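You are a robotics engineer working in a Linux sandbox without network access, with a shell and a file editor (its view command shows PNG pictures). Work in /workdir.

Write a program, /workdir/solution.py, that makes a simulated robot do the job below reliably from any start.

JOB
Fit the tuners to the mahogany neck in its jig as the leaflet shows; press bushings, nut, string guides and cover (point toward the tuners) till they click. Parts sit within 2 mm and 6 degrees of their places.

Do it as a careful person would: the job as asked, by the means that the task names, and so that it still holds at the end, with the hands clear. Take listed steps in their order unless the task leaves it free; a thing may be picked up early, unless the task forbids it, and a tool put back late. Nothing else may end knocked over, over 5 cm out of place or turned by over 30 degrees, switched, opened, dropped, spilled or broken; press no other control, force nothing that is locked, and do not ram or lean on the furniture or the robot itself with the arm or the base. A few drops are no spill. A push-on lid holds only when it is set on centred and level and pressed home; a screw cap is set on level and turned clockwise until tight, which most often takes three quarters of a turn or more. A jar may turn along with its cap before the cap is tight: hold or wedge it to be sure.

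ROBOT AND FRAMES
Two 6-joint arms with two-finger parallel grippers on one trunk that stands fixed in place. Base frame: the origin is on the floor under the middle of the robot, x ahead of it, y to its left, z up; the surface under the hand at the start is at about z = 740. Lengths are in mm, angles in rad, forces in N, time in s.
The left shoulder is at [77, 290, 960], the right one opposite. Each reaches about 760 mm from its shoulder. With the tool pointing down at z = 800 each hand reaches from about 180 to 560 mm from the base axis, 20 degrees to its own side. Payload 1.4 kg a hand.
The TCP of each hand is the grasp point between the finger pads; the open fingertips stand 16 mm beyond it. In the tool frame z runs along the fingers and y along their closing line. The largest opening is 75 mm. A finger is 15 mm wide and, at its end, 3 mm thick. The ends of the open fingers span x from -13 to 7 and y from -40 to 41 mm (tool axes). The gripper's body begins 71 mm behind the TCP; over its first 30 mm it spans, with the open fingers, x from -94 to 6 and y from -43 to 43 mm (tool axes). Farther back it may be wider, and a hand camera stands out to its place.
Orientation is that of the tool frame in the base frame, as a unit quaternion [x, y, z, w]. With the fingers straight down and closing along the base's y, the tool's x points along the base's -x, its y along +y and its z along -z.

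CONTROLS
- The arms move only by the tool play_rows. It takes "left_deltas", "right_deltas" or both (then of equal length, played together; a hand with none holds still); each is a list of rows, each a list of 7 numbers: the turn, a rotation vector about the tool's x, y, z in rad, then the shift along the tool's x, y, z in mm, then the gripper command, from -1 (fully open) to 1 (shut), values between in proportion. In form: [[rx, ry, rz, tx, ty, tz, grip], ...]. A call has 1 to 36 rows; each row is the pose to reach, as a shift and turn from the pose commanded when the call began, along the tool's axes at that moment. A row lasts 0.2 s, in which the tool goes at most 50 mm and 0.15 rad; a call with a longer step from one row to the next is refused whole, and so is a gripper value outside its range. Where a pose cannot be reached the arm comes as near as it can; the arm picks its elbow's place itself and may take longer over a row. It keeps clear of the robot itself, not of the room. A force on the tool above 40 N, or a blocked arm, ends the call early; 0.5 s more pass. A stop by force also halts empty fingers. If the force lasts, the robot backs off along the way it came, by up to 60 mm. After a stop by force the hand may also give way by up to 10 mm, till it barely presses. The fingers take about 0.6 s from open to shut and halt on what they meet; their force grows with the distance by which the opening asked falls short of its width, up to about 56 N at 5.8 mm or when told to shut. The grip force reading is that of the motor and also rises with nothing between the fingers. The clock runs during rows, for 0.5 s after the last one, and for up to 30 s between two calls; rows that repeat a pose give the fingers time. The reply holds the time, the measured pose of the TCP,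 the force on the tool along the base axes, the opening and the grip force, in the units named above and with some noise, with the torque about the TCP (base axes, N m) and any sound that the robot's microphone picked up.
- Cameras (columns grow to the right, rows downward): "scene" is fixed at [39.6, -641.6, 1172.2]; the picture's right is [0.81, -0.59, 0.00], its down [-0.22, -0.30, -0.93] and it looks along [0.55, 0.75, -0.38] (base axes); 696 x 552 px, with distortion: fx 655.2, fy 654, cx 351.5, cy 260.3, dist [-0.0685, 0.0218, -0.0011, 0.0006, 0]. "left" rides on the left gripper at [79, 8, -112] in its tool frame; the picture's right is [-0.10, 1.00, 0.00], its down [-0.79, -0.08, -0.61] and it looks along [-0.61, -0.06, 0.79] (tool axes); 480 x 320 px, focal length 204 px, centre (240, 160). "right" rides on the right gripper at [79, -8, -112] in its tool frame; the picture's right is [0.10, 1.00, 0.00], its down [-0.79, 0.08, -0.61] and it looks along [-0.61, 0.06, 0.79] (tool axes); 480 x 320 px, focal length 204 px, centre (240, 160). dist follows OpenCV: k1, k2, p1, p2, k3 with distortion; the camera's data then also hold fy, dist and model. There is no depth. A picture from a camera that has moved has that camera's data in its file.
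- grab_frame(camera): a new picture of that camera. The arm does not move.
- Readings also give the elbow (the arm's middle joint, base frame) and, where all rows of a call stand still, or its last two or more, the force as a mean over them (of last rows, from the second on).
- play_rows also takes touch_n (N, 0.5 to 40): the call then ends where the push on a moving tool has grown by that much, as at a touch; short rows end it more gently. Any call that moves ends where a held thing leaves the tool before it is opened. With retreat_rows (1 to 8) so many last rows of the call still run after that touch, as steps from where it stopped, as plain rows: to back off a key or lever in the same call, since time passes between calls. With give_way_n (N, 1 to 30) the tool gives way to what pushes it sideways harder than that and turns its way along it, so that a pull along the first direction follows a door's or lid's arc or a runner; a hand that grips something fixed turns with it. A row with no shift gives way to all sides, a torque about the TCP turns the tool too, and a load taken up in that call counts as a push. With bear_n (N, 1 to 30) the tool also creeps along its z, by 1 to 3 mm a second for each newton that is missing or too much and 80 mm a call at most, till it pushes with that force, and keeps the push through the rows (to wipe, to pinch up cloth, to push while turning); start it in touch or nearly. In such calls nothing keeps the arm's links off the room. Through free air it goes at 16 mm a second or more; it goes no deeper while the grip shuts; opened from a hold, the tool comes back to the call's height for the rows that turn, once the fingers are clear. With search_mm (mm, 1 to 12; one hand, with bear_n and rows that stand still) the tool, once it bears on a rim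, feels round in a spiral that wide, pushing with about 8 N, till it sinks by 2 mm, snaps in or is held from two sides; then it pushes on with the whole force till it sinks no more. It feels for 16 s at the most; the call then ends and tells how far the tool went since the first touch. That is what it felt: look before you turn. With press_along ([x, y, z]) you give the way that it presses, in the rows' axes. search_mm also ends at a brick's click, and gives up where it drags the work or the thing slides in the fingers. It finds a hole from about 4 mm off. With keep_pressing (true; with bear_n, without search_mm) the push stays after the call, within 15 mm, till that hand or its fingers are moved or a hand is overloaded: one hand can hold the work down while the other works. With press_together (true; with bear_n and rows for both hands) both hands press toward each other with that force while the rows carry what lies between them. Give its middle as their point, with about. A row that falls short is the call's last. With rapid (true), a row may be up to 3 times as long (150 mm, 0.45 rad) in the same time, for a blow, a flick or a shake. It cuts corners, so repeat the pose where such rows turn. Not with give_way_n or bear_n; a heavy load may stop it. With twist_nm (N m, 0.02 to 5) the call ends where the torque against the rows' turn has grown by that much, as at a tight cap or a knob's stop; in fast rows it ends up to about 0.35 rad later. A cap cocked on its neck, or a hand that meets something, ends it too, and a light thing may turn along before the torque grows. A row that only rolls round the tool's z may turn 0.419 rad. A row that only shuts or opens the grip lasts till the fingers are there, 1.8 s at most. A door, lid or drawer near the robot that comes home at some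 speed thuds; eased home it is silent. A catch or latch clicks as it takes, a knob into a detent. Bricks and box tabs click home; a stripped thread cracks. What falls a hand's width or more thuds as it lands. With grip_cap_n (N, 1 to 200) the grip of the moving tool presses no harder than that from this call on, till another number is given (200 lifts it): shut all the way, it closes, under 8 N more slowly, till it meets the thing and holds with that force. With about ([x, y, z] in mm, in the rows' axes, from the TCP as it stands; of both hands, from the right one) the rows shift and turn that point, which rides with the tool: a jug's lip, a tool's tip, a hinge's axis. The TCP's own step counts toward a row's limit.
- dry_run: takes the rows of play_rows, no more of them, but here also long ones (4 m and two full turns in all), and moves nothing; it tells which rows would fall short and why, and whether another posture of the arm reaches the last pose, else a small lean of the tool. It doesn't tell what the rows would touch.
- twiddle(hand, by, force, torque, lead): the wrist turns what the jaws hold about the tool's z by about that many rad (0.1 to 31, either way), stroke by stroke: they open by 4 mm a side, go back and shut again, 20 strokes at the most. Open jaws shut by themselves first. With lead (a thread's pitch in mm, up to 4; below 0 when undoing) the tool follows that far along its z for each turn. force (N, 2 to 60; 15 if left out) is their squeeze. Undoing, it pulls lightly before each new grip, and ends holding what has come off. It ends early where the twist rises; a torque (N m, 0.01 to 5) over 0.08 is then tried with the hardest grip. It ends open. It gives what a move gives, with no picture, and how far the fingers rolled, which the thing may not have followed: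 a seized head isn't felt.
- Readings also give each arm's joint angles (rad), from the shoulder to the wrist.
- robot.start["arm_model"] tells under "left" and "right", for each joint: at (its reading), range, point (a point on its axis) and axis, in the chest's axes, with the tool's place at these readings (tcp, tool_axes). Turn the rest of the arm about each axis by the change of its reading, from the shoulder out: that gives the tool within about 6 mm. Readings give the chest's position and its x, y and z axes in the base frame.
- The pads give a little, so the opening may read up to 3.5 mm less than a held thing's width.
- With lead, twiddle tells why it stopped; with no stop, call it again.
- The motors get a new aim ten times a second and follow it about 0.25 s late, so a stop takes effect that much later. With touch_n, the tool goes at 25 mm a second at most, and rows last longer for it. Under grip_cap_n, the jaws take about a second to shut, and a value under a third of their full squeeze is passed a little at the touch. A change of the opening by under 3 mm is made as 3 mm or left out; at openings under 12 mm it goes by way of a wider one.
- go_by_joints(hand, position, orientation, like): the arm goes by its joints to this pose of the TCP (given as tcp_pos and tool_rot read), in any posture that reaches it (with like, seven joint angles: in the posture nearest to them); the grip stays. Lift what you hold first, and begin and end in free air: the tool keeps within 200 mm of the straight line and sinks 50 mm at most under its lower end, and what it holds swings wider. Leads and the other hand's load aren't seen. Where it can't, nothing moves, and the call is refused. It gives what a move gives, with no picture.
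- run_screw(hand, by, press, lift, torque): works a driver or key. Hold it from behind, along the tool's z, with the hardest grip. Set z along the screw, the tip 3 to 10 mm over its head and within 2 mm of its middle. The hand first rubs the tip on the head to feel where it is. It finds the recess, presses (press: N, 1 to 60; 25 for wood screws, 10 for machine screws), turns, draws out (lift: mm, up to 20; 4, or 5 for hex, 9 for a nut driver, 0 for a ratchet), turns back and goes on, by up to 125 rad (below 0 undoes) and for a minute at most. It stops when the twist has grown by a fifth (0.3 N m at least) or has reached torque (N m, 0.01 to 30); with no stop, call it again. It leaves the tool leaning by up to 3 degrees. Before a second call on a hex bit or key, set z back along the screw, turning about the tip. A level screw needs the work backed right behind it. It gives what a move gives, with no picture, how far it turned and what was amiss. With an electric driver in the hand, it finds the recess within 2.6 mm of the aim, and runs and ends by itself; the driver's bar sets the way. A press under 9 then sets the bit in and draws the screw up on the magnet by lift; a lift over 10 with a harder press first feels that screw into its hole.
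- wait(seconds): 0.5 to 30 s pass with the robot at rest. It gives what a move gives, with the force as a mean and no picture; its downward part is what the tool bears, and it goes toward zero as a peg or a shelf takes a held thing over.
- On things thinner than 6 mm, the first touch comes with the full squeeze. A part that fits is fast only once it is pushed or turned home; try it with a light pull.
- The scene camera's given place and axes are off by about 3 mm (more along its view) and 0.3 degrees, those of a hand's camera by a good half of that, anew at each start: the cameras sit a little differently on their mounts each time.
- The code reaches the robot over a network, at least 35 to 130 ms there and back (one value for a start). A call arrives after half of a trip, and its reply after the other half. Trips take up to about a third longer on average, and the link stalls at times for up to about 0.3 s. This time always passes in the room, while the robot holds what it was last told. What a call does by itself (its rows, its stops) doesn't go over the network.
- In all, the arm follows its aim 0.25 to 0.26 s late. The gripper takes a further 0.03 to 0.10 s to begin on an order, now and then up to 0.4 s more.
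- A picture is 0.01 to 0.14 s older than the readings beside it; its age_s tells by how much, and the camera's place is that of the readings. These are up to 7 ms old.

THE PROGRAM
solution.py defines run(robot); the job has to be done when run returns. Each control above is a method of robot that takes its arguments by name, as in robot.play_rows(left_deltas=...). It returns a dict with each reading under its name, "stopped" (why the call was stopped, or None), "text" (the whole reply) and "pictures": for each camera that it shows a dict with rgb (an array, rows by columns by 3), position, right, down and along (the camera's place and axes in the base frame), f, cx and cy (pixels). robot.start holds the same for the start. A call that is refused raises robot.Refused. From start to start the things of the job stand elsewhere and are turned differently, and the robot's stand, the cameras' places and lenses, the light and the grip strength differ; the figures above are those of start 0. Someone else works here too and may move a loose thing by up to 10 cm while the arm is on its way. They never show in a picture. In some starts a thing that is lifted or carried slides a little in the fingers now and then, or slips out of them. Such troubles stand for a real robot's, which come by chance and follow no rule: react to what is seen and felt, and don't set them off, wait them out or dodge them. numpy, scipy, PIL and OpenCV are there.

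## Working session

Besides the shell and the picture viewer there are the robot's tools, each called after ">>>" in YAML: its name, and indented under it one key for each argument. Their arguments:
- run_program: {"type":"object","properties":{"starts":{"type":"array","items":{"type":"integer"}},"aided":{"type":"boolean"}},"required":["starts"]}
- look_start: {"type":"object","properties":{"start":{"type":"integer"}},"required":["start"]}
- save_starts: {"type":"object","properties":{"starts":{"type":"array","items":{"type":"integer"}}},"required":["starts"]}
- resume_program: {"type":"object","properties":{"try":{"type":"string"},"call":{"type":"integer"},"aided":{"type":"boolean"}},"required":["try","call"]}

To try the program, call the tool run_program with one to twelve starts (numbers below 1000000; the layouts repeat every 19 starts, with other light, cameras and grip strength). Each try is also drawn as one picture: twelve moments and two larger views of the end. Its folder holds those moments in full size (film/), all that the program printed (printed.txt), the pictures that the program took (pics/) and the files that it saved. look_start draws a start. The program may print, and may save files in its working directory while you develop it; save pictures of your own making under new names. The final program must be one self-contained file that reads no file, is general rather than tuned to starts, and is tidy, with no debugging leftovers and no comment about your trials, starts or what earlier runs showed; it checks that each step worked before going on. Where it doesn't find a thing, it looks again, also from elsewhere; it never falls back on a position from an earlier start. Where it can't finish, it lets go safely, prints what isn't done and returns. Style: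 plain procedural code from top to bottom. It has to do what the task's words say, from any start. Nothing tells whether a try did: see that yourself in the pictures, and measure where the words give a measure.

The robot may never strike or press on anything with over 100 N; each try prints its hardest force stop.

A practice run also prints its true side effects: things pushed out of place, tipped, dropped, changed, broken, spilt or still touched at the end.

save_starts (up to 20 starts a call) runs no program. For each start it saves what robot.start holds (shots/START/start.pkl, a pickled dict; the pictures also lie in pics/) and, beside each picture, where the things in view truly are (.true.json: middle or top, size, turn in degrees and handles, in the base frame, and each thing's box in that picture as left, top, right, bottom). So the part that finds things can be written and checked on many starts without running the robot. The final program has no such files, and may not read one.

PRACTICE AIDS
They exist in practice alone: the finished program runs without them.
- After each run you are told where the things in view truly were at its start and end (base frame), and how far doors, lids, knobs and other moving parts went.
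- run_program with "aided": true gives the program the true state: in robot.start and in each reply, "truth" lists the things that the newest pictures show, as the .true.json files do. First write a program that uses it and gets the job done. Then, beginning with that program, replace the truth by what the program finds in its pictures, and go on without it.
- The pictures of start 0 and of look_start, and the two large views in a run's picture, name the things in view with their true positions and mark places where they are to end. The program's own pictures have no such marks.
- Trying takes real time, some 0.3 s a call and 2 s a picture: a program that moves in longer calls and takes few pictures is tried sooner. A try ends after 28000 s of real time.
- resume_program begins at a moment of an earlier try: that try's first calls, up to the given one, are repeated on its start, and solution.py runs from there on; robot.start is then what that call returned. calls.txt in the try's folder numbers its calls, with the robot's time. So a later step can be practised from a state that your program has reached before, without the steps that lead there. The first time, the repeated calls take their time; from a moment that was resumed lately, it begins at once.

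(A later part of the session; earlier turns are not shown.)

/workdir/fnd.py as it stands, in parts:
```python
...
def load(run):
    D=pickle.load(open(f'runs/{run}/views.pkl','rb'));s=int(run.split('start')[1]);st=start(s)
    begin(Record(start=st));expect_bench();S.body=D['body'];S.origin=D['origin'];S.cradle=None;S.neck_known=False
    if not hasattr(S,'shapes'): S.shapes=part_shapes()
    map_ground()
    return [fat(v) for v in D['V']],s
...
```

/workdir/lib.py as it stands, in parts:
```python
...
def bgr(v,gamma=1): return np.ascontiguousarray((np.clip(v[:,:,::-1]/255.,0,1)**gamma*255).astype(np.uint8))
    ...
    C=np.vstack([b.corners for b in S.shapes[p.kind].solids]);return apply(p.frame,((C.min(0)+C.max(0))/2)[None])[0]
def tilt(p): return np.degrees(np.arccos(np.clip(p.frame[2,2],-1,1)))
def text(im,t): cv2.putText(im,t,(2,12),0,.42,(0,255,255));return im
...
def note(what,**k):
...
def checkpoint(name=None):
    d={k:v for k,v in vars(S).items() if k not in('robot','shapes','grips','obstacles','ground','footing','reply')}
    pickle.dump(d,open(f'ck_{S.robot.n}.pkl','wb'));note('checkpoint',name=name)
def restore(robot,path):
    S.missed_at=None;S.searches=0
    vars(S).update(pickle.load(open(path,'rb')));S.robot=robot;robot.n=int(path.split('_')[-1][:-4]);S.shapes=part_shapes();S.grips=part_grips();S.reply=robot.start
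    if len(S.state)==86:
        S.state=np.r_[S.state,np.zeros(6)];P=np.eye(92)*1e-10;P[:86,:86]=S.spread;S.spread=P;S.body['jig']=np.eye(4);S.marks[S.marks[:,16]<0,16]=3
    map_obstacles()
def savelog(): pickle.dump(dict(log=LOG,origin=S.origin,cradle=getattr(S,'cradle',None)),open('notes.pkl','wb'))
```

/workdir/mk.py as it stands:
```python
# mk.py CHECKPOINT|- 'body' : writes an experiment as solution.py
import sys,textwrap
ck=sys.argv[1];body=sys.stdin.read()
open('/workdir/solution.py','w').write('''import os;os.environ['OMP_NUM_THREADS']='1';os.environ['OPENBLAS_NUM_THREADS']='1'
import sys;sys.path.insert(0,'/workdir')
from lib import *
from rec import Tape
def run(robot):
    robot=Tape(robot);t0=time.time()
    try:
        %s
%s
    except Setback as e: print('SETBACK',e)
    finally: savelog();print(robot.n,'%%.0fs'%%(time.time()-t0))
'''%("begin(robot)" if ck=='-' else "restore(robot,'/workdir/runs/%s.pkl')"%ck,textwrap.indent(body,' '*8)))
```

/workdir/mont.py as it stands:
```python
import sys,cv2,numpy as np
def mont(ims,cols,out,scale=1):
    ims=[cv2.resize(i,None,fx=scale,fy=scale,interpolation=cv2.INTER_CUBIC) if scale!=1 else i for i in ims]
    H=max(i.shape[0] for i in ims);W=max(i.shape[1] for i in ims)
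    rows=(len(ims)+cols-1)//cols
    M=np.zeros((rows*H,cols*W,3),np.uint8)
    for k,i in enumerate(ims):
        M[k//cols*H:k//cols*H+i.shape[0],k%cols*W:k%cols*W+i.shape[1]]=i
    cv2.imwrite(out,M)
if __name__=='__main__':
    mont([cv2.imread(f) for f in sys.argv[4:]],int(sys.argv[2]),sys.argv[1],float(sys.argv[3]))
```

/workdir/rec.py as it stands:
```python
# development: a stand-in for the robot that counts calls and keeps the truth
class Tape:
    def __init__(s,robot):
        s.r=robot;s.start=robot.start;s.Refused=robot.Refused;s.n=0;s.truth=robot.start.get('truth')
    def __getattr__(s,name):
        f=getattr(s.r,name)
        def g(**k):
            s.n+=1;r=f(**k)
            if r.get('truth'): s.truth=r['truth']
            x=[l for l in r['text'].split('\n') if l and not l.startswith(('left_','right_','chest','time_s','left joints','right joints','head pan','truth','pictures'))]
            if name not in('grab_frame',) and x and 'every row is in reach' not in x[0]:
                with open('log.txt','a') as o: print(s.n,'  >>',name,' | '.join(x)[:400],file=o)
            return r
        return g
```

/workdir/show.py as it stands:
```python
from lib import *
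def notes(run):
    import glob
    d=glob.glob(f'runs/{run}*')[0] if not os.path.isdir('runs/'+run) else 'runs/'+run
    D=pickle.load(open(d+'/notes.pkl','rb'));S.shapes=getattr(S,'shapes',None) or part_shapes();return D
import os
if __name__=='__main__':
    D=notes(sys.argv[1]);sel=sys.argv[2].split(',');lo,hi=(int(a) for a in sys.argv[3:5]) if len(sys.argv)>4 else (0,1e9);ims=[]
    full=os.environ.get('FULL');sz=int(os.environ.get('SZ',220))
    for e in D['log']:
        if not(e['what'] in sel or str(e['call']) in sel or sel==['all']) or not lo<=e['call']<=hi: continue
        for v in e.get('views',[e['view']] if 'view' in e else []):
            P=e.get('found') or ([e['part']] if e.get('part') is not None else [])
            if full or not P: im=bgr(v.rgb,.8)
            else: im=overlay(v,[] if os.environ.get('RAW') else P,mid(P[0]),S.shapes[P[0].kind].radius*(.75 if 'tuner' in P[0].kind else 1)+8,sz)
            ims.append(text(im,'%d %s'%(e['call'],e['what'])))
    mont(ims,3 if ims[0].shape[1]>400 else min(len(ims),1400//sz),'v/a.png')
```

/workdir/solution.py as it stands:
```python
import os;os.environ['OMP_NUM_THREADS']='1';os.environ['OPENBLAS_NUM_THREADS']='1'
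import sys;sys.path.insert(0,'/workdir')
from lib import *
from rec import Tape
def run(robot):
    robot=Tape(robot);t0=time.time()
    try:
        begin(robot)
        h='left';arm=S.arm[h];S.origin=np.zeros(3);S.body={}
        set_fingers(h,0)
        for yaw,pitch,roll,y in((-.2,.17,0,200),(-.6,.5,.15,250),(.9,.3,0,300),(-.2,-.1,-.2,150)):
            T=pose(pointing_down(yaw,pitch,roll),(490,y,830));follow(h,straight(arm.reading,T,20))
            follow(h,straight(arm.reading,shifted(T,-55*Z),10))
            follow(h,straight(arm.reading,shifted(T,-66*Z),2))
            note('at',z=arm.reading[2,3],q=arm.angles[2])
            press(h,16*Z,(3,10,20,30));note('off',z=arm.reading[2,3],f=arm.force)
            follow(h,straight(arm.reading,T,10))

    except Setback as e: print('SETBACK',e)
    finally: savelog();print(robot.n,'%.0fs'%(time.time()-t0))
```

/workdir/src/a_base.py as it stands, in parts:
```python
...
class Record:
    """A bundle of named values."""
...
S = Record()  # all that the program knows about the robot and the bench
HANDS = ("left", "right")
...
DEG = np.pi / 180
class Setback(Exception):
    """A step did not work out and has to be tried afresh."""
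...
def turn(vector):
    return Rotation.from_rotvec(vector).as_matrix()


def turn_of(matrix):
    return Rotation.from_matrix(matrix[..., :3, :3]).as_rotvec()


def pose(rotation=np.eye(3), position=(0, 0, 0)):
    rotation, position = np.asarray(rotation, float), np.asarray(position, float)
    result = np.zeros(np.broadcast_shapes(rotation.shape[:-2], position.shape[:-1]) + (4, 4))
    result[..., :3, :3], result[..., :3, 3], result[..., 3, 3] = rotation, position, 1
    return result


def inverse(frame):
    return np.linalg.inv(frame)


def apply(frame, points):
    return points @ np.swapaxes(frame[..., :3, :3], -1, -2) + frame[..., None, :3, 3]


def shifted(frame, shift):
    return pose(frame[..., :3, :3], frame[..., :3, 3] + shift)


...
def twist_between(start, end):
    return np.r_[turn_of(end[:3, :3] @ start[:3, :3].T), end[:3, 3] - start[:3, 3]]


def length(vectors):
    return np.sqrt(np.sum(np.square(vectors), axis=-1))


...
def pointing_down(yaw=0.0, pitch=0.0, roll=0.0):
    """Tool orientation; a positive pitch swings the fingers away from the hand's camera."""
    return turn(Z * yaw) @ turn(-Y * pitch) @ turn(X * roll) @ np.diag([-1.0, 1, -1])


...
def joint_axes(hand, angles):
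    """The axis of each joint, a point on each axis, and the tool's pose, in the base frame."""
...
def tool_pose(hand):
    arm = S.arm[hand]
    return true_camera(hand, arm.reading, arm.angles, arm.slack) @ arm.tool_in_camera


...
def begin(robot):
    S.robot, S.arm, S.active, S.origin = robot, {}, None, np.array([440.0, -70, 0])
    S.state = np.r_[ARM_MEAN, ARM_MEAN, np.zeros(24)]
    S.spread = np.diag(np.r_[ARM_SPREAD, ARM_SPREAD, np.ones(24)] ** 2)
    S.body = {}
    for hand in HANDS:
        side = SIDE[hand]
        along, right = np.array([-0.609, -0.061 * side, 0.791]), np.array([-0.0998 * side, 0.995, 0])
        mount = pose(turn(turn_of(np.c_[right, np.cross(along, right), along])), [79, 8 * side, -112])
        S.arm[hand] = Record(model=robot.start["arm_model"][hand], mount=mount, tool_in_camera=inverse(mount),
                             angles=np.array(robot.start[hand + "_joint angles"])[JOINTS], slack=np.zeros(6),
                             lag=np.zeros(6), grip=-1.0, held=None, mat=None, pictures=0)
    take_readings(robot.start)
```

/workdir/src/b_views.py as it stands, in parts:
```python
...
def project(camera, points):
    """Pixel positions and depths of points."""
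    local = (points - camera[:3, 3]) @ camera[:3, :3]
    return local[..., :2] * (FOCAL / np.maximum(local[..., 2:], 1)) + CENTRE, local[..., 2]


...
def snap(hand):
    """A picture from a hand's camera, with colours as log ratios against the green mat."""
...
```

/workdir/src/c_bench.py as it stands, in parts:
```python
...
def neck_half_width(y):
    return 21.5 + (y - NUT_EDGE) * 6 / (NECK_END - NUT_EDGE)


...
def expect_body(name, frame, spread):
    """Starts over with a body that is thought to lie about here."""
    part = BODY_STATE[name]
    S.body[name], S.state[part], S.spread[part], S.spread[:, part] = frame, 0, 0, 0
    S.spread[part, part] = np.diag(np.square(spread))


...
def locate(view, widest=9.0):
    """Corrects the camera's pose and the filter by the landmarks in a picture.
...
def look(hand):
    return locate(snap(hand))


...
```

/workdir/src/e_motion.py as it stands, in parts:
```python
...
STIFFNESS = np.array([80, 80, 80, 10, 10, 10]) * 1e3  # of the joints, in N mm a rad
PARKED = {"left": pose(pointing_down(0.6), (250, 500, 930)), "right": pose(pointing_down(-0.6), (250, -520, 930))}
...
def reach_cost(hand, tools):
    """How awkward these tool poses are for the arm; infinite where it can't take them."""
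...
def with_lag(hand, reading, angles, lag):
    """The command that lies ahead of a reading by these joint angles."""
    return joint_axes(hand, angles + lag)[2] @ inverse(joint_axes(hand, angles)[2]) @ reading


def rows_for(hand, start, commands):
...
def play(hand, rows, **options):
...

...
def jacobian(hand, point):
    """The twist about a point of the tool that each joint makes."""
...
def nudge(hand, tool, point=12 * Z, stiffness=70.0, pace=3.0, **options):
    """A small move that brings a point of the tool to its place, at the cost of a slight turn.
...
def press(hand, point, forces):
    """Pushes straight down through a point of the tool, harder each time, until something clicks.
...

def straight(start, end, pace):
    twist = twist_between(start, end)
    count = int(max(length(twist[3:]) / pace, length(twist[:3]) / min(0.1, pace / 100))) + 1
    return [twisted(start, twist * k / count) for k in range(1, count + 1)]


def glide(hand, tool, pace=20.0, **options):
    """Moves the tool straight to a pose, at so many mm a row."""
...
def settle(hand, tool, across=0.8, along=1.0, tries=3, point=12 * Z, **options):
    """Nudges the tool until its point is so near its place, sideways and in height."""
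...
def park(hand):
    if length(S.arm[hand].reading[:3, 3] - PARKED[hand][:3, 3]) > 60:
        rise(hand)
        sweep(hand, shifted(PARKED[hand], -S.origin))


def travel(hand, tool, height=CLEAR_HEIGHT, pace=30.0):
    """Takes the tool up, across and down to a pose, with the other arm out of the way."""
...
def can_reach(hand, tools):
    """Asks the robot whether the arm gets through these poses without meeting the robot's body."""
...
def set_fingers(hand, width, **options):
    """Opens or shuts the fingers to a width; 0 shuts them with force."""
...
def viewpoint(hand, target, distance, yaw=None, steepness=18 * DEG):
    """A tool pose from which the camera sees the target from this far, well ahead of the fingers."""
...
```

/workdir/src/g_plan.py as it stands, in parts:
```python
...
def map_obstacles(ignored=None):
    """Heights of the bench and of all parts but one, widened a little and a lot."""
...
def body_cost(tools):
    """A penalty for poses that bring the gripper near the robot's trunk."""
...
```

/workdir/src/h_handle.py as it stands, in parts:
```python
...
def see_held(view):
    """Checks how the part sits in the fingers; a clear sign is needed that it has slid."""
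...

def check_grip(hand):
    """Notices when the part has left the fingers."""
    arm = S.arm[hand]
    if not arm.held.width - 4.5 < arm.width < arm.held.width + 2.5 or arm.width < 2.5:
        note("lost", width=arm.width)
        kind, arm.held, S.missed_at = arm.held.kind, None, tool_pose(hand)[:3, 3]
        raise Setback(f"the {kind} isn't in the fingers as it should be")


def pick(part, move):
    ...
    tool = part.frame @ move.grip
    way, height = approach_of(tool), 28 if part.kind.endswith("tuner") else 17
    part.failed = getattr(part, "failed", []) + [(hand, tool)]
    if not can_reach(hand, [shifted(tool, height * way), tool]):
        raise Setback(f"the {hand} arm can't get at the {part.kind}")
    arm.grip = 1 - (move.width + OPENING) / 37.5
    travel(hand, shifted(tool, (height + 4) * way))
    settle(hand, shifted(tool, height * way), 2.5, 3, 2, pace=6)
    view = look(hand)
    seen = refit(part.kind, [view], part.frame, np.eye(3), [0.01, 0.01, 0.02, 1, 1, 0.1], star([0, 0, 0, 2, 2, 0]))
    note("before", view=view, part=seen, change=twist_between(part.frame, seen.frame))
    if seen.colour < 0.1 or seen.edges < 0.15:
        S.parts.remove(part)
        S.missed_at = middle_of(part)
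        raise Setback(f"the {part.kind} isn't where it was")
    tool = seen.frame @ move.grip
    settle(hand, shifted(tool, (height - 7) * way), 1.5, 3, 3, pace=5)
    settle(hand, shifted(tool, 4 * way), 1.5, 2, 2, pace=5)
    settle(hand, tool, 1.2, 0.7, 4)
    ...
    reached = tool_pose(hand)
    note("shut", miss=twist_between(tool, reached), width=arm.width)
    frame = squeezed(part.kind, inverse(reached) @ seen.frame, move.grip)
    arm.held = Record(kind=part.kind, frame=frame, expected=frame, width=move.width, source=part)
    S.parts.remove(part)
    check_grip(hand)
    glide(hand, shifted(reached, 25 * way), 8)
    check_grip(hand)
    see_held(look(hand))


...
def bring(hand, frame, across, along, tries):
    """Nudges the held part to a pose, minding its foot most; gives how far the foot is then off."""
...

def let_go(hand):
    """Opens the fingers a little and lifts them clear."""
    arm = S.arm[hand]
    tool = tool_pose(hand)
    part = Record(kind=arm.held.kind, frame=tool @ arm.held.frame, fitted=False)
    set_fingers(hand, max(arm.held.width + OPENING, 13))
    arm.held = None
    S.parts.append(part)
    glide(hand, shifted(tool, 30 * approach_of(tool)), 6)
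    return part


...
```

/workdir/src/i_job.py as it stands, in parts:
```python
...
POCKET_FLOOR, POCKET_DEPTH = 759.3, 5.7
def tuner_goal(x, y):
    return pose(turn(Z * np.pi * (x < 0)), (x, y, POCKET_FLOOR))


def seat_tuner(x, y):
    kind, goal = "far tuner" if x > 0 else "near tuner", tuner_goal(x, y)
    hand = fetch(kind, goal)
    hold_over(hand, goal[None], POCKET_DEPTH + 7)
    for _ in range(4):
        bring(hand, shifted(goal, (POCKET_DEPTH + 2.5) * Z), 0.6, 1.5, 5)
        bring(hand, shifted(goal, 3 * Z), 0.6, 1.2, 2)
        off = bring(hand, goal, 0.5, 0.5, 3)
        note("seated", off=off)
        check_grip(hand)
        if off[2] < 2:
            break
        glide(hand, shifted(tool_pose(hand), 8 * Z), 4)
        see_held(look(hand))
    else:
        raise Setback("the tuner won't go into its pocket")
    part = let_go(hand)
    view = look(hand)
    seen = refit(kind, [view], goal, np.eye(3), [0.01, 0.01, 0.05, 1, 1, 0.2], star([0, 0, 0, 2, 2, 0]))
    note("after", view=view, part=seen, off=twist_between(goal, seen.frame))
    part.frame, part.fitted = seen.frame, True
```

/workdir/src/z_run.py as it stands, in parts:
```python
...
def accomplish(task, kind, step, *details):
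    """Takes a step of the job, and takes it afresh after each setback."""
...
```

>>> run_program:
  starts: [0]
  aided: true

```text
start 0: the program ran to its end; ended at 80 s after 36 calls; force stops 0; side effects: none; picture: runs/023_start0/film.png
truly, at the start (base frame, mm): mahogany neck middle [605.0, 210.0, 777.0], turned -89.0 degrees; bass side tuner middle [390.0, -178.0, 767.0], turned -9.0 degrees; bass side tuner middle [501.0, -172.0, 767.0], turned 24.0 degrees; bass side tuner middle [565.0, -140.0, 767.0], turned -104.0 degrees; treble side tuner middle [362.0, -264.0, 767.0], turned -27.0 degrees; treble side tuner middle [474.0, -252.0, 767.0], turned -153.0 degrees; treble side tuner middle [578.0, -270.0, 767.0], turned 39.0 degrees; tuner bushing middle [352.0, 190.0, 753.0], turned 86.0 degrees; tuner bushing middle [398.0, 351.0, 744.0], turned 168.0 degrees; tuner bushing middle [396.0, -75.0, 744.0], turned -90.0 degrees; tuner bushing middle [382.0, 43.0, 753.0], turned 158.0 degrees; tuner bushing middle [392.0, 246.0, 746.0], turned 94.0 degrees; tuner bushing middle [375.0, -12.0, 753.0], turned -56.0 degrees; bone nut middle [395.0, 410.0, 742.0], turned 178.0 degrees; truss rod cover middle [332.0, 259.0, 751.0], turned 0.0 degrees; string guide middle [317.0, 328.0, 744.0], turned 25.0 degrees
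truly, at the end (base frame, mm): mahogany neck middle [605.0, 210.0, 777.0], turned -89.0 degrees; bass side tuner middle [390.0, -178.0, 767.0], turned -9.0 degrees; bass side tuner middle [501.0, -172.0, 767.0], turned 24.0 degrees; bass side tuner middle [565.0, -140.0, 767.0], turned -104.0 degrees; treble side tuner middle [362.0, -264.0, 767.0], turned -27.0 degrees; treble side tuner middle [474.0, -252.0, 767.0], turned -153.0 degrees; treble side tuner middle [578.0, -270.0, 767.0], turned 39.0 degrees; tuner bushing middle [352.0, 190.0, 753.0], turned 86.0 degrees; tuner bushing middle [398.0, 351.0, 744.0], turned 168.0 degrees; tuner bushing middle [396.0, -75.0, 744.0], turned -90.0 degrees; tuner bushing middle [382.0, 43.0, 753.0], turned 158.0 degrees; tuner bushing middle [392.0, 246.0, 746.0], turned 94.0 degrees; tuner bushing middle [375.0, -12.0, 753.0], turned -56.0 degrees; bone nut middle [395.0, 410.0, 742.0], turned 178.0 degrees; truss rod cover middle [332.0, 259.0, 751.0], turned 0.0 degrees; string guide middle [317.0, 328.0, 744.0], turned 25.0 degrees
36 25s
```

```bash
cd /workdir; cat runs/023_start0/log.txt
```

```text
4 at z=768.90 q=1.42
5 press force=3 read=[ 0.5 -0.4  7.5] moved=[ 0.1 -0.1  0.  -0.3  0.1 -0.3]
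6 press force=10 read=[ 0.8  0.9 13.6] moved=[ 0.2 -0.1 -0.2 -1.2 -0.8 -1.3]
7 press force=20 read=[ 0.6 -0.3 24.7] moved=[ 0.4 -0.  -0.1 -2.   0.4 -2.7]
8 press force=30 read=[-0.7  0.1 32.5] moved=[ 0.7  1.  -0.1 -6.8  2.3 -9. ]
9 off z=768.80 f=[ 2.  -0.3  4. ]
13 at z=766.00 q=1.99
14 press force=3 read=[-1.5 -0.5  7.4] moved=[ 0.   0.   0.  -0.3  0.1 -0.5]
15 press force=10 read=[-1.7 -0.1 15. ] moved=[ 0.1  0.1 -0.1 -1.4  0.5 -1.6]
16 press force=20 read=[-3.8  0.1 23.9] moved=[ 0.2  1.  -0.1 -5.3  1.5 -4.2]
17 press force=30 read=[-2.1 -0.1 30.4] moved=[  0.6   2.2   0.  -11.    2.6 -10.5]
18 off z=765.70 f=[-3.7 -0.3  4.7]
22 at z=768.20 q=1.64
23 press force=3 read=[-0.3 -1.1  7.8] moved=[-0.  -0.1 -0.1 -0.4  0.1 -0.3]
24 press force=10 read=[-2.9 -0.6 13.2] moved=[-0.1 -0.  -0.1 -1.1 -0.3 -1.2]
25 press force=20 read=[-1.2  0.2 24.7] moved=[-0.1  0.5 -0.2 -2.5 -0.6 -2.6]
26 press force=30 read=[-1.1 -0.2 31.9] moved=[-0.1  1.8 -0.3 -7.9 -0.2 -8.6]
27 off z=768.20 f=[ 0.8 -0.3  5.6]
31 at z=772.00 q=0.73
32 press force=3 read=[ 0.  -0.1  8.1] moved=[ 0.2 -0.  -0.1 -0.1  0.2 -0.5]
33 press force=10 read=[-5.4  0.7 14.7] moved=[ 0.5  0.1  0.1  0.1  1.  -1.6]
34 press force=20 read=[ 1.6 -1.  24.4] moved=[ 0.7  0.3 -0.2 -0.2  1.1 -3.2]
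35   >> play_rows stops so far: 1 | stopped in row 8 (left hand): the arm was blocked (hand on something outside); the commanded pose is now the measured one
35 press force=30 read=[ 1.1 -0.1  1.9] moved=[ 0.2  2.3  0.1 -7.6  0.4  0.8]
35 off z=772.70 f=[ 1.1 -0.1  1.9]
36   >> play_rows stops so far: 1
```

```bash
cd /workdir; python mk.py 018_start0/ck_211 <<'E'
h='left';arm=S.arm[h];arm.grip=1
T=pose(pointing_down(-.5,.2),(0,150,775));travel(h,T);look(h);set_fingers(h,0)
glide(h,shifted(T,-8*Z),2);v=look(h);note('pic',view=v,tip=apply(tool_pose(h),16*Z[None])[0]);T0=tool_pose(h)
point=16*Z
start, angles, strain = arm.reading, arm.angles, -jacobian(h, point)[5] / STIFFNESS
command = with_lag(h, start, angles, arm.lag)
for force in (8,16,22,26,30,0):
    target = with_lag(h, start, angles, arm.lag + force * strain)
    play(h, rows_for(h, command, straight(command, target, 6) + [target] * 2));command=target
    note("press", force=force, read=arm.force, moved=twist_between(start @ pose(position=point), arm.reading @ pose(position=point)),w=arm.width)
    sv=S.state.copy(),S.spread.copy(),dict(S.body)
    S.spread[28:34,28:34]+=np.diag([.02]*3+[5]*3)**2
    v=locate(snap(h),30);note('pic',view=v,true=twist_between(T0@pose(position=point),tool_pose(h)@pose(position=point)))
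    S.state,S.spread,S.body=sv
E
```

```text
(no output)
```

>>> resume_program:
  try: "runs/018_start0"
  call: 211
  aided: true

```text
start 0: the program ran to its end; ended at 291 s after 20 calls; force stops 0; side effects: tn jig is still touched; picture: runs/024_start0/film.png
truly, at the start (base frame, mm): mahogany neck middle [605.0, 210.0, 777.0], turned -89.0 degrees; bass side tuner middle [390.0, -178.0, 767.0], turned -9.0 degrees; bass side tuner middle [501.0, -172.0, 767.0], turned 24.0 degrees; bass side tuner middle [565.0, -140.0, 767.0], turned -104.0 degrees; treble side tuner middle [362.0, -264.0, 767.0], turned -27.0 degrees; treble side tuner middle [474.0, -252.0, 767.0], turned -153.0 degrees; treble side tuner middle [578.0, -270.0, 767.0], turned 39.0 degrees; tuner bushing middle [352.0, 190.0, 753.0], turned 86.0 degrees; tuner bushing middle [398.0, 351.0, 744.0], turned 168.0 degrees; tuner bushing middle [396.0, -75.0, 744.0], turned -90.0 degrees; tuner bushing middle [382.0, 43.0, 753.0], turned 158.0 degrees; tuner bushing middle [392.0, 246.0, 746.0], turned 94.0 degrees; tuner bushing middle [375.0, -12.0, 753.0], turned -56.0 degrees; bone nut middle [395.0, 410.0, 742.0], turned 178.0 degrees; truss rod cover middle [332.0, 259.0, 751.0], turned 0.0 degrees; string guide middle [317.0, 328.0, 744.0], turned 25.0 degrees
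truly, at the end (base frame, mm): mahogany neck middle [605.0, 210.0, 777.0], turned -89.0 degrees; bass side tuner middle [528.0, -59.0, 777.0], turned -89.0 degrees; bass side tuner middle [527.0, -20.0, 777.0], turned -90.0 degrees; bass side tuner middle [528.0, 21.0, 777.0], turned -88.0 degrees; treble side tuner middle [362.0, -264.0, 767.0], turned -27.0 degrees; treble side tuner middle [474.0, -252.0, 767.0], turned -153.0 degrees; treble side tuner middle [578.0, -270.0, 767.0], turned 39.0 degrees; tuner bushing middle [352.0, 190.0, 753.0], turned 86.0 degrees; tuner bushing middle [398.0, 351.0, 744.0], turned 168.0 degrees; tuner bushing middle [396.0, -75.0, 744.0], turned -90.0 degrees; tuner bushing middle [382.0, 43.0, 753.0], turned 158.0 degrees; tuner bushing middle [392.0, 246.0, 746.0], turned 94.0 degrees; tuner bushing middle [375.0, -12.0, 753.0], turned -56.0 degrees; bone nut middle [395.0, 410.0, 742.0], turned 178.0 degrees; truss rod cover middle [332.0, 259.0, 751.0], turned 0.0 degrees; string guide middle [317.0, 328.0, 744.0], turned 25.0 degrees
231 15s
```

```bash
cd /workdir; cat runs/024_start0/log.txt; python - <<'E'
from show import *
D=notes('024');ims=[text(cv2.resize(bgr(e['view'].rgb[60:200,170:310],.8),None,fx=2,fy=2,interpolation=cv2.INTER_CUBIC),str(e['call'])) for e in D['log'] if e['what']=='pic']
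mont(ims,4,'v/a.png')
E
```

```text
219 pic view=m206/72% tip=[  4.8 148.8 755.7]
220 press force=8 read=[-0.2 -0.4 11.7] moved=[ 0.1  0.   0.1 -0.3  0.1 -1.2] w=0.00
221 pic view=m204/71% true=[-0.2 -0.1  0.1 -0.   0.1 -0.2]
222 press force=16 read=[ 1.1 -1.9 19.2] moved=[ 0.1  0.1  0.1 -1.   0.7 -2.3] w=0.00
223 pic view=m202/70% true=[-0.2 -0.1  0.3 -0.   0.2 -0.1]
224 press force=22 read=[-2.  -1.2 24.4] moved=[ 0.3  0.3  0.1 -1.8  1.5 -3.4] w=0.00
225 pic view=m201/70% true=[-0.2 -0.2  0.3 -0.   0.2 -0.1]
226 press force=26 read=[ 0.  -0.8 28.5] moved=[ 0.5  0.6  0.1 -4.1  2.5 -5.4] w=0.00
227 pic view=m202/70% true=[-0.2 -0.1  0.3 -0.   0.2 -0.1]
228 press force=30 read=[-1.1 -0.2 30.7] moved=[ 0.7  1.2  0.2 -6.   3.2 -9.8] w=0.00
229 pic view=m202/70% true=[-0.2 -0.1  0.3 -0.   0.2 -0.2]
230 press force=0 read=[-2.7 -0.1  2.6] moved=[-0.2 -0.2  0.3  0.2 -0.5  0.1] w=0.00
231 pic view=m203/70% true=[-0.3 -0.3  0.4  0.   0.2 -0.1]
```

View /workdir/v/a.png

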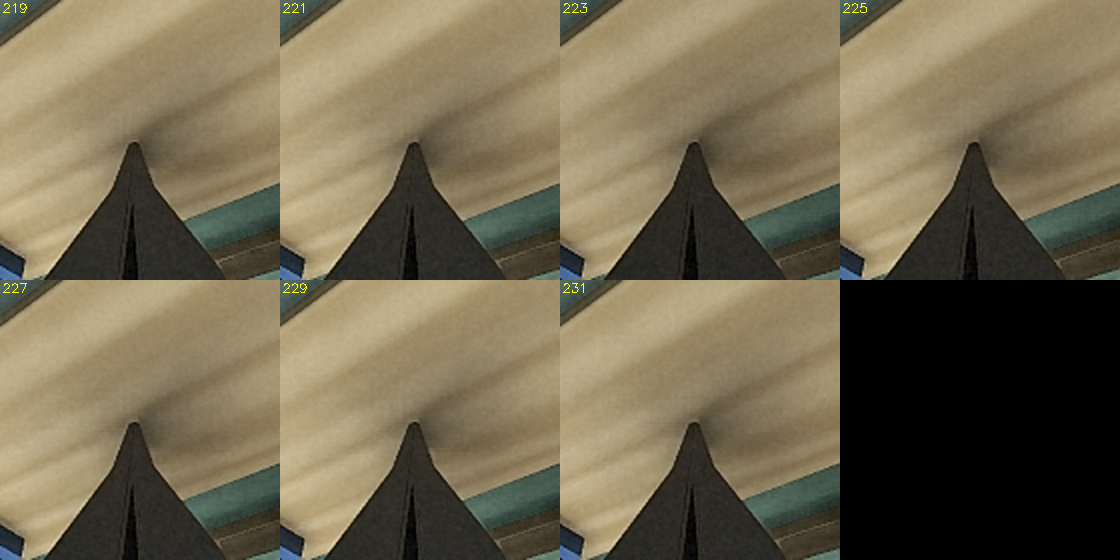

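```bash
cd /workdir
python - <<'E'
p='src/h_handle.py';s=open(p).read()
s=s.replace('''def let_go(hand):''','''def lower_into(hand, goal, depth, play_room, taps=8):
    """Lowers the held part into a recess; as long as it lands on the rim, it is lifted and tried again."""
    for _ in range(taps):
        before = bring(hand, shifted(goal, (depth + 2) * Z), play_room, 1.2, 4)
        off = bring(hand, shifted(goal, -0.5 * Z), 0, 0, 1)
        note("tap", before=before, off=off)
        check_grip(hand)
        if off[2] < depth - 2:
            return
    raise Setback(f"the {S.arm[hand].held.kind} won't go into its place")


def let_go(hand):''')
s=s.replace('''    check_grip(hand)
    see_held(look(hand))


def hold_over''','''    check_grip(hand)


def hold_over''')
s=s.replace('''            see_held(look(hand))
            return''','''            view = look(hand)
            note("held", view=view, part=Record(kind=held.kind, frame=tool_pose(hand) @ held.frame))
            return''')
open(p,'w').write(s)
p='src/i_job.py';s=open(p).read()
a=s.index("    for _ in range(4):");b=s.index("    part = let_go")
s=s[:a]+'''    lower_into(hand, goal, POCKET_DEPTH, 0.7)
    bring(hand, goal, 1.5, 0.7, 2)
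'''+s[b:]
s=s.replace("return pose(turn(Z * np.pi * (x < 0))",'return S.body["jig"] @ pose(turn(Z * np.pi * (x < 0))')
open(p,'w').write(s)
E
python mk.py 018_start0/ck_211 <<'E'
for x,y in sorted(POSTS,key=lambda p:(-p[0],-p[1]))[3:]:
    accomplish('tuner','near tuner',seat_tuner,x,y);checkpoint()
h='left';S.arm[h].grip=-1
for yaw,pitch,p in ((0,.55,(30,255,790)),(.5,.55,(40,150,790)),(-.5,.55,(40,430,795)),(-1.2,.5,(80,560,810)),(1.2,.5,(90,60,825))):
    T=pose(pointing_down(yaw,pitch),p)
    if reach_cost(h,T[None])[0]<np.inf and can_reach(h,[T]): travel(h,T);note('pic',view=look(h))
E
```

```text
(no output)
```

>>> resume_program:
  try: "runs/018_start0"
  call: 211
  aided: true

```text
start 0: the program ran to its end; ended at 425 s after 135 calls; force stops 0; side effects: none; picture: runs/025_start0/film.png
truly, at the start (base frame, mm): mahogany neck middle [605.0, 210.0, 777.0], turned -89.0 degrees; bass side tuner middle [390.0, -178.0, 767.0], turned -9.0 degrees; bass side tuner middle [501.0, -172.0, 767.0], turned 24.0 degrees; bass side tuner middle [565.0, -140.0, 767.0], turned -104.0 degrees; treble side tuner middle [362.0, -264.0, 767.0], turned -27.0 degrees; treble side tuner middle [474.0, -252.0, 767.0], turned -153.0 degrees; treble side tuner middle [578.0, -270.0, 767.0], turned 39.0 degrees; tuner bushing middle [352.0, 190.0, 753.0], turned 86.0 degrees; tuner bushing middle [398.0, 351.0, 744.0], turned 168.0 degrees; tuner bushing middle [396.0, -75.0, 744.0], turned -90.0 degrees; tuner bushing middle [382.0, 43.0, 753.0], turned 158.0 degrees; tuner bushing middle [392.0, 246.0, 746.0], turned 94.0 degrees; tuner bushing middle [375.0, -12.0, 753.0], turned -56.0 degrees; bone nut middle [395.0, 410.0, 742.0],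 turned 178.0 degrees; truss rod cover middle [332.0, 259.0, 751.0], turned 0.0 degrees; string guide middle [317.0, 328.0, 744.0], turned 25.0 degrees
truly, at the end (base frame, mm): mahogany neck middle [605.0, 210.0, 777.0], turned -89.0 degrees; bass side tuner middle [528.0, -59.0, 777.0], turned -89.0 degrees; bass side tuner middle [527.0, -20.0, 777.0], turned -90.0 degrees; bass side tuner middle [528.0, 21.0, 777.0], turned -88.0 degrees; treble side tuner middle [457.0, -20.0, 777.0], turned 90.0 degrees; treble side tuner middle [456.0, 20.0, 777.0], turned 90.0 degrees; treble side tuner middle [457.0, -60.0, 777.0], turned 90.0 degrees; tuner bushing middle [352.0, 190.0, 753.0], turned 86.0 degrees; tuner bushing middle [398.0, 351.0, 744.0], turned 168.0 degrees; tuner bushing middle [396.0, -75.0, 744.0], turned -90.0 degrees; tuner bushing middle [382.0, 43.0, 753.0], turned 158.0 degrees; tuner bushing middle [392.0, 246.0, 746.0], turned 94.0 degrees; tuner bushing middle [375.0, -12.0, 753.0], turned -56.0 degrees; bone nut middle [395.0, 410.0, 742.0], turned 178.0 degrees; truss rod cover middle [332.0, 259.0, 751.0], turned 0.0 degrees; string guide middle [317.0, 328.0, 744.0], turned 25.0 degrees
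346 70s
```

```bash
cd /workdir; cat runs/025_start0/log.txt | grep -v 'nudge\|settle\|held\|inspect\|plan' | cut -c1-190 | head -60; python show.py 025 pic
```

```text
229 before view=m70/81% part=<near tuner [ -25.2 -222.   749.4] t0 c0.96 e0.42> change=[ 0.1 -0.  -0.3  0.3 -0.2 -0. ]
235 shut miss=[ 0.2  0.1  0.2 -0.2  1.   0. ] width=4.70
248 tap before=[-0.4 -1.  -1.6] off=[1.6 1.3 5.1]
253 tap before=[ 0.8 -0.2 -0.2] off=[0.7 1.5 2.8]
257 after view=m313/92% part=<near tuner [-21.3  39.4 759.3] t0 c1.00 e0.42> off=[-0.  -0.2  0.3 -0.3 -0.6  0. ]
257 checkpoint name=None
275 before view=m39/76% part=<near tuner [-135.4 -260.2  749.5] t0 c0.73 e0.40> change=[-0.1  0.3 -0.  -0.1 -0.1  0. ]
280 shut miss=[-0.5 -0.1 -0.3 -1.5 -0.8 -0.3] width=4.70
289 tap before=[-0.6 -0.3 -0.3] off=[-0.2  1.4  0.3]
292 after view=m400/78% part=<near tuner [-20.1   0.3 759.4] t1 c0.68 e0.39> off=[-0.5 -0.5  1.   0.9  0.3  0.1]
292 checkpoint name=None
307 before view=m95/63% part=<near tuner [  97.5 -263.2  749.2] t0 c0.51 e0.42> change=[ 0.3 -0.1  0.1  0.4 -0.3 -0. ]
313 shut miss=[ 0.1  0.1  0.   0.4 -0.3 -0.1] width=4.90
325 tap before=[-0.7  2.   0.4] off=[-0.3  1.2  1.8]
330 after view=m397/74% part=<near tuner [-20.5 -38.9 759.4] t1 c0.72 e0.44> off=[-0.5 -0.6  1.6  0.5  1.1  0.1]
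330 checkpoint name=None
336 pic view=m151/58%
341 pic view=m166/62%
346 pic view=m200/63%
```

View /workdir/v/a.png

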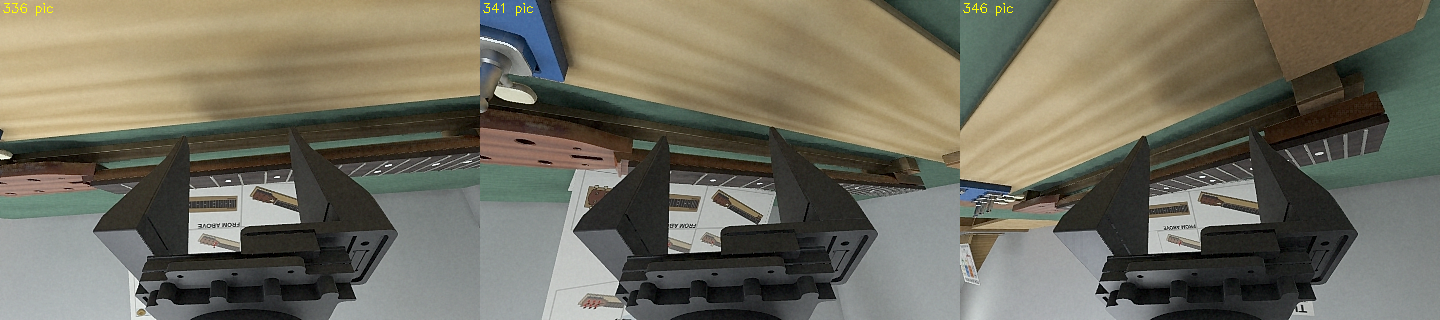

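```bash
cd /workdir; cat > t.py <<'E'
from show import *
D=notes('025');E=[e for e in D['log'] if e['what']=='pic'];ims=[]
for e,(y0,y1) in zip(E,((150,370),(20,240),(350,570))):
    v=e['view'];N=e['body']['neck'];sc=6
    gy,gz=np.meshgrid(np.arange(y1,y0,-1/sc),np.arange(35,-30,-1/sc))
    P=apply(N,np.stack([-neck_half_width(gy),gy,gz],-1).reshape(-1,3)).reshape(gy.shape+(3,))
    im=bgr(cv2.remap(v.rgb,project(v.camera,P)[0].astype('f4'),None,cv2.INTER_CUBIC),.55)
    for z in range(-30,35,5):
        r=int((35-z)*sc);cv2.putText(im,str(z),(0,r+4),0,.35,(0,255,255))
        for y in range(y0,y1,20): cv2.drawMarker(im,(int((y1-y)*sc),r),(0,255,255),0,3)
    for y in range(y0,y1,20): cv2.putText(im,str(y),(int((y1-y)*sc)-10,10),0,.35,(0,255,255))
    ims.append(im);print(apply(inverse(N),v.camera[None,:3,3]),N[:3,3],turn_of(N)/DEG)
mont(ims,1,'v/a.png')
E
python t.py
```

```text
[[-206.92  276.16   83.33]] [115.5   -9.53 764.1 ] [-0.   -0.08  0.64]
[[-190.44  109.83   83.12]] [115.5   -9.51 764.12] [ 0.02 -0.07  0.65]
[[-176.84  511.55   84.38]] [115.51  -9.48 764.12] [ 0.05 -0.07  0.66]
```

View /workdir/v/a.png

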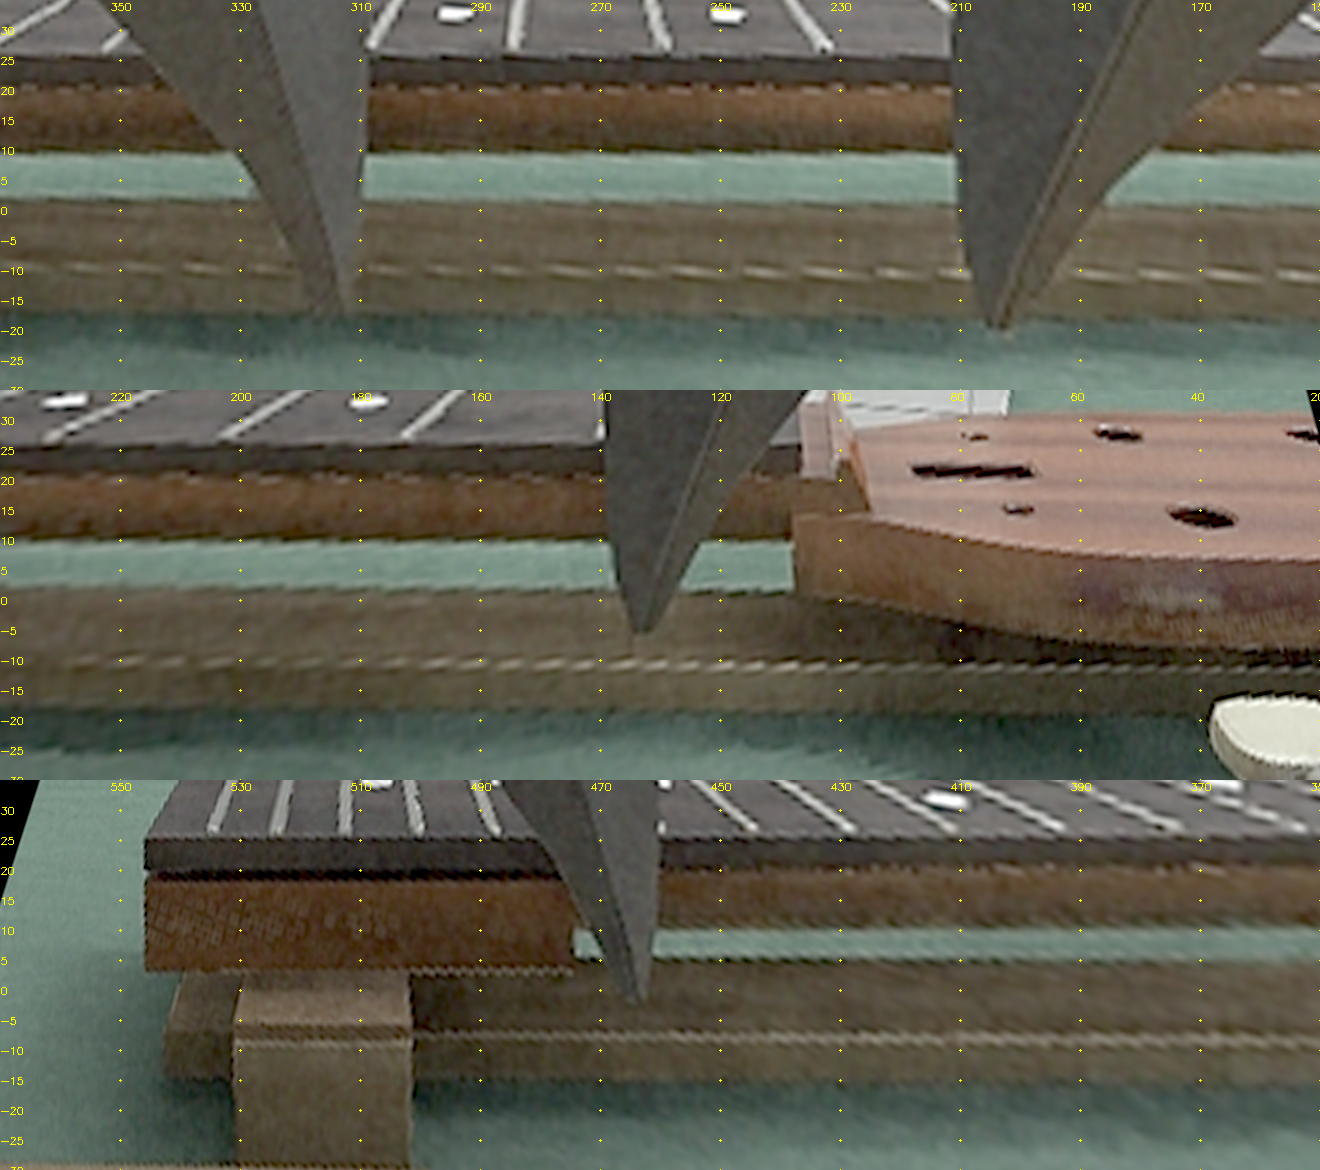

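```bash
cd /workdir
python - <<'E'
p='src/e_motion.py';s=open(p).read()
s=s.replace('''    """The command that lies ahead of a reading by these joint angles."""
    return joint_axes(hand, angles + lag)[2] @ inverse(joint_axes(hand, angles)[2]) @ reading
''','''    """The command that lies ahead of a reading by these joint angles, and by those that bear the load."""
    axes, points, frame = joint_axes(hand, angles)
    strain = np.cross(axes, reading[:3, 3] - points)[:, 2] * S.arm[hand].load / STIFFNESS
    return joint_axes(hand, angles + lag + strain)[2] @ inverse(frame) @ reading
''')
s=s.replace('''def straight(''','''def bear(hand, load):
    """Winds the joints up to carry this weight."""
    arm = S.arm[hand]
    before = with_lag(hand, arm.reading, arm.angles, arm.lag)
    arm.load = load
    play(hand, rows_for(hand, before, straight(before, with_lag(hand, arm.reading, arm.angles, arm.lag), 3)))


def straight(''')
s=s.replace('''    if length(S.arm[hand].reading[:3, 3] - PARKED[hand][:3, 3]) > 60:''','''    if length(S.arm[hand].reading[:3, 3] - PARKED[hand][:3, 3]) > 60 and not S.arm[hand].held:''')
open(p,'w').write(s)
p='src/a_base.py';s=open(p).read()
s=s.replace("grip=-1.0, held=None","load=0.0, grip=-1.0, held=None")
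open(p,'w').write(s)
p='lib.py';s=open(p).read()
s=s.replace("    map_obstacles()\n","    for a in S.arm.values(): a.load=getattr(a,'load',0.)\n    map_obstacles()\n")
s=s.replace("def tilt(p)","def dg(T): return np.r_[turn_of(T),T[:3,3]]\ndef tilt(p)")
open(p,'w').write(s)
open('src/j_neck.py','w').write('''

# ---------------------------------------------------------------- the neck

NECK_WEIGHT, NECK_BALANCE, NECK_LEVEL, POST_TOP = 4.0, 255.0, 769.5, 795.7


def neck_grip(start, goal):
    """The left tool's pose on the neck; it leans toward the robot as far as the reach demands."""
    choices = np.array([(yaw, pitch, lean) for yaw in (-90, 90) for pitch in range(-20, 31, 5) for lean in range(0, 37, 3)]) * DEG
    grips = np.array([pose(turn(-Y * lean) @ pointing_down(yaw, pitch), (0, NECK_BALANCE, 16 + 7 * lean)) for yaw, pitch, lean in choices])
    costs = 8 * choices[:, 2] ** 2 + 3 * (choices[:, 1] - 0.1) ** 2
    for frame, weight in ((start, 0.3), (shifted(start, 45 * Z), 0.3), (goal, 1), (shifted(goal, 45 * Z), 0.3)):
        costs += weight * (reach_cost("left", frame @ grips) + body_cost(frame @ grips))
    if costs.min() == np.inf:
        raise Setback("the neck is out of reach")
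    note("neckgrip", choice=choices[costs.argmin()] / DEG, cost=costs.min())
    return grips[costs.argmin()]


def see_carried_neck(hand, spread):
    """Measures how the neck hangs in the left hand."""
    held = S.arm["left"].held
    expect_body("neck", tool_pose("left") @ held.frame, spread)
    S.body["neck"] = tool_pose("left") @ held.frame
    view = look(hand)
    note("carried", view=view, change=twist_between(tool_pose("left") @ held.frame, S.body["neck"]), neck=dg(S.body["neck"]), f=S.arm["left"].force)
    held.frame = inverse(tool_pose("left")) @ S.body["neck"]


def steer_neck(frame, across, along, tries):
    """Nudges the carried neck until its head and its heel are where this pose has them."""
    held = S.arm["left"].held
    for _ in range(tries):
        neck = tool_pose("left") @ held.frame
        head, heel = (apply(frame, np.outer([0, NECK_END], Y)) - apply(neck, np.outer([0, NECK_END], Y)))
        note("steer", head=head, heel=heel, roll=twist_between(neck, frame)[1] / DEG)
        if length(head[:2]) < across and abs(head[2]) < along and abs(heel[0]) < 2 * across and abs(heel[2]) < 2 * along:
            return True
        nudge("left", frame @ inverse(held.frame), (held.frame @ [0, 60, 0, 1])[:3], [170, 60, 200])
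        check_grip("left")
    return False


def mount_neck():
    arm, goal = S.arm["left"], S.body["jig"] @ pose(position=NECK_LEVEL * Z)
    grip = neck_grip(S.body["neck"], goal)
    tool = S.body["neck"] @ grip
    arm.grip = 1 - 70 / 37.5
    travel("left", shifted(tool, -45 * tool[:3, 2]))
    note("pic", view=look("left"))
    tool = S.body["neck"] @ grip
    glide("left", shifted(tool, -12 * tool[:3, 2]), 8)
    settle("left", tool, 2, 2, 4, np.zeros(3), pace=5)
    set_fingers("left", 0)
    note("shut", miss=twist_between(tool, tool_pose("left")), width=arm.width)
    arm.held = Record(kind="neck", frame=inverse(tool_pose("left")) @ S.body["neck"], width=48)
    see_carried_neck("left", [0.01, 0.08, 0.02, 2, 1, 2])
    bear("left", NECK_WEIGHT)
    see_carried_neck("left", [0.02, 0.08, 0.02, 2, 1, 2])
    glide("left", shifted(tool_pose("left"), 30 * Z), 6)
    see_carried_neck("left", [0.02, 0.05, 0.02, 2, 1, 2])
    start = tool_pose("left") @ arm.held.frame
    glide("left", pose(goal[:3, :3], np.r_[start[:2, 3] - [20, 0], POST_TOP + 20]) @ inverse(arm.held.frame), 8)
    glide("left", shifted(goal, (POST_TOP + 18 - NECK_LEVEL) * Z) @ inverse(arm.held.frame), 10)
    see_carried_neck("left", [0.01, 0.01, 0.01, 1, 1, 1])
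    travel("right", viewpoint("right", goal[:3, 3] + [0, -15, 50], 195, steepness=12 * DEG)[0], 890)
    see_carried_neck("right", [0.01, 0.01, 0.01, 2, 2, 2])
    for height, across in ((POST_TOP + 5, 1.0), (POST_TOP + 3, 0.7), (POST_TOP - 6, 1.5), (NECK_LEVEL + 8, 1.5), (NECK_LEVEL + 1.5, 0.7)):
        steer_neck(shifted(goal, (height - NECK_LEVEL) * Z), across, 1.5, 6)
        see_carried_neck("right", [0.004, 0.01, 0.004, 1, 1, 1])
    bear("left", 0.0)
    see_carried_neck("right", [0.004, 0.01, 0.004, 1, 1, 1])
    set_fingers("left", 64)
    arm.held = None
    tool = tool_pose("left")
    glide("left", shifted(tool, -45 * tool[:3, 2]), 8)
    expect_body("neck", S.body["neck"], [0.004, 0.02, 0.004, 1, 1, 1])
    for hand in HANDS:
        note("placed", view=look(hand), neck=dg(S.body["neck"]))
''')
E
python mk.py 025_start0/ck_330 <<'E'
mount_neck();checkpoint()
E
```

```text
(no output)
```

>>> resume_program:
  try: "runs/025_start0"
  call: 330
  aided: true

```text
start 0: the program ran to its end; ended at 472 s after 60 calls; force stops 0; side effects: none; picture: runs/026_start0/film.png
truly, at the start (base frame, mm): mahogany neck middle [605.0, 210.0, 777.0], turned -89.0 degrees; bass side tuner middle [390.0, -178.0, 767.0], turned -9.0 degrees; bass side tuner middle [501.0, -172.0, 767.0], turned 24.0 degrees; bass side tuner middle [565.0, -140.0, 767.0], turned -104.0 degrees; treble side tuner middle [362.0, -264.0, 767.0], turned -27.0 degrees; treble side tuner middle [474.0, -252.0, 767.0], turned -153.0 degrees; treble side tuner middle [578.0, -270.0, 767.0], turned 39.0 degrees; tuner bushing middle [352.0, 190.0, 753.0], turned 86.0 degrees; tuner bushing middle [398.0, 351.0, 744.0], turned 168.0 degrees; tuner bushing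 middle [396.0, -75.0, 744.0], turned -90.0 degrees; tuner bushing middle [382.0, 43.0, 753.0], turned 158.0 degrees; tuner bushing middle [392.0, 246.0, 746.0], turned 94.0 degrees; tuner bushing middle [375.0, -12.0, 753.0], turned -56.0 degrees; bone nut middle [395.0, 410.0, 742.0], turned 178.0 degrees; truss rod cover middle [332.0, 259.0, 751.0], turned 0.0 degrees; string guide middle [317.0, 328.0, 744.0], turned 25.0 degrees
truly, at the end (base frame, mm): mahogany neck middle [494.0, 221.0, 783.0], turned -91.0 degrees; bass side tuner middle [527.0, -60.0, 777.0], turned -90.0 degrees; bass side tuner middle [527.0, -20.0, 777.0], turned -90.0 degrees; bass side tuner middle [528.0, 20.0, 777.0], turned -90.0 degrees; treble side tuner middle [456.0, -19.0, 777.0], turned 90.0 degrees; treble side tuner middle [456.0, 21.0, 777.0], turned 90.0 degrees; treble side tuner middle [456.0, -59.0, 777.0], turned 90.0 degrees; tuner bushing middle [352.0, 190.0, 753.0], turned 86.0 degrees; tuner bushing middle [398.0, 351.0, 744.0], turned 168.0 degrees; tuner bushing middle [396.0, -75.0, 744.0], turned -90.0 degrees; tuner bushing middle [382.0, 43.0, 753.0], turned 158.0 degrees; tuner bushing middle [392.0, 246.0, 746.0], turned 94.0 degrees; tuner bushing middle [375.0, -12.0, 753.0], turned -56.0 degrees; bone nut middle [395.0, 410.0, 742.0], turned 178.0 degrees; truss rod cover middle [332.0, 259.0, 751.0], turned 0.0 degrees; string guide middle [317.0, 328.0, 744.0], turned 25.0 degrees
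390 35s
```

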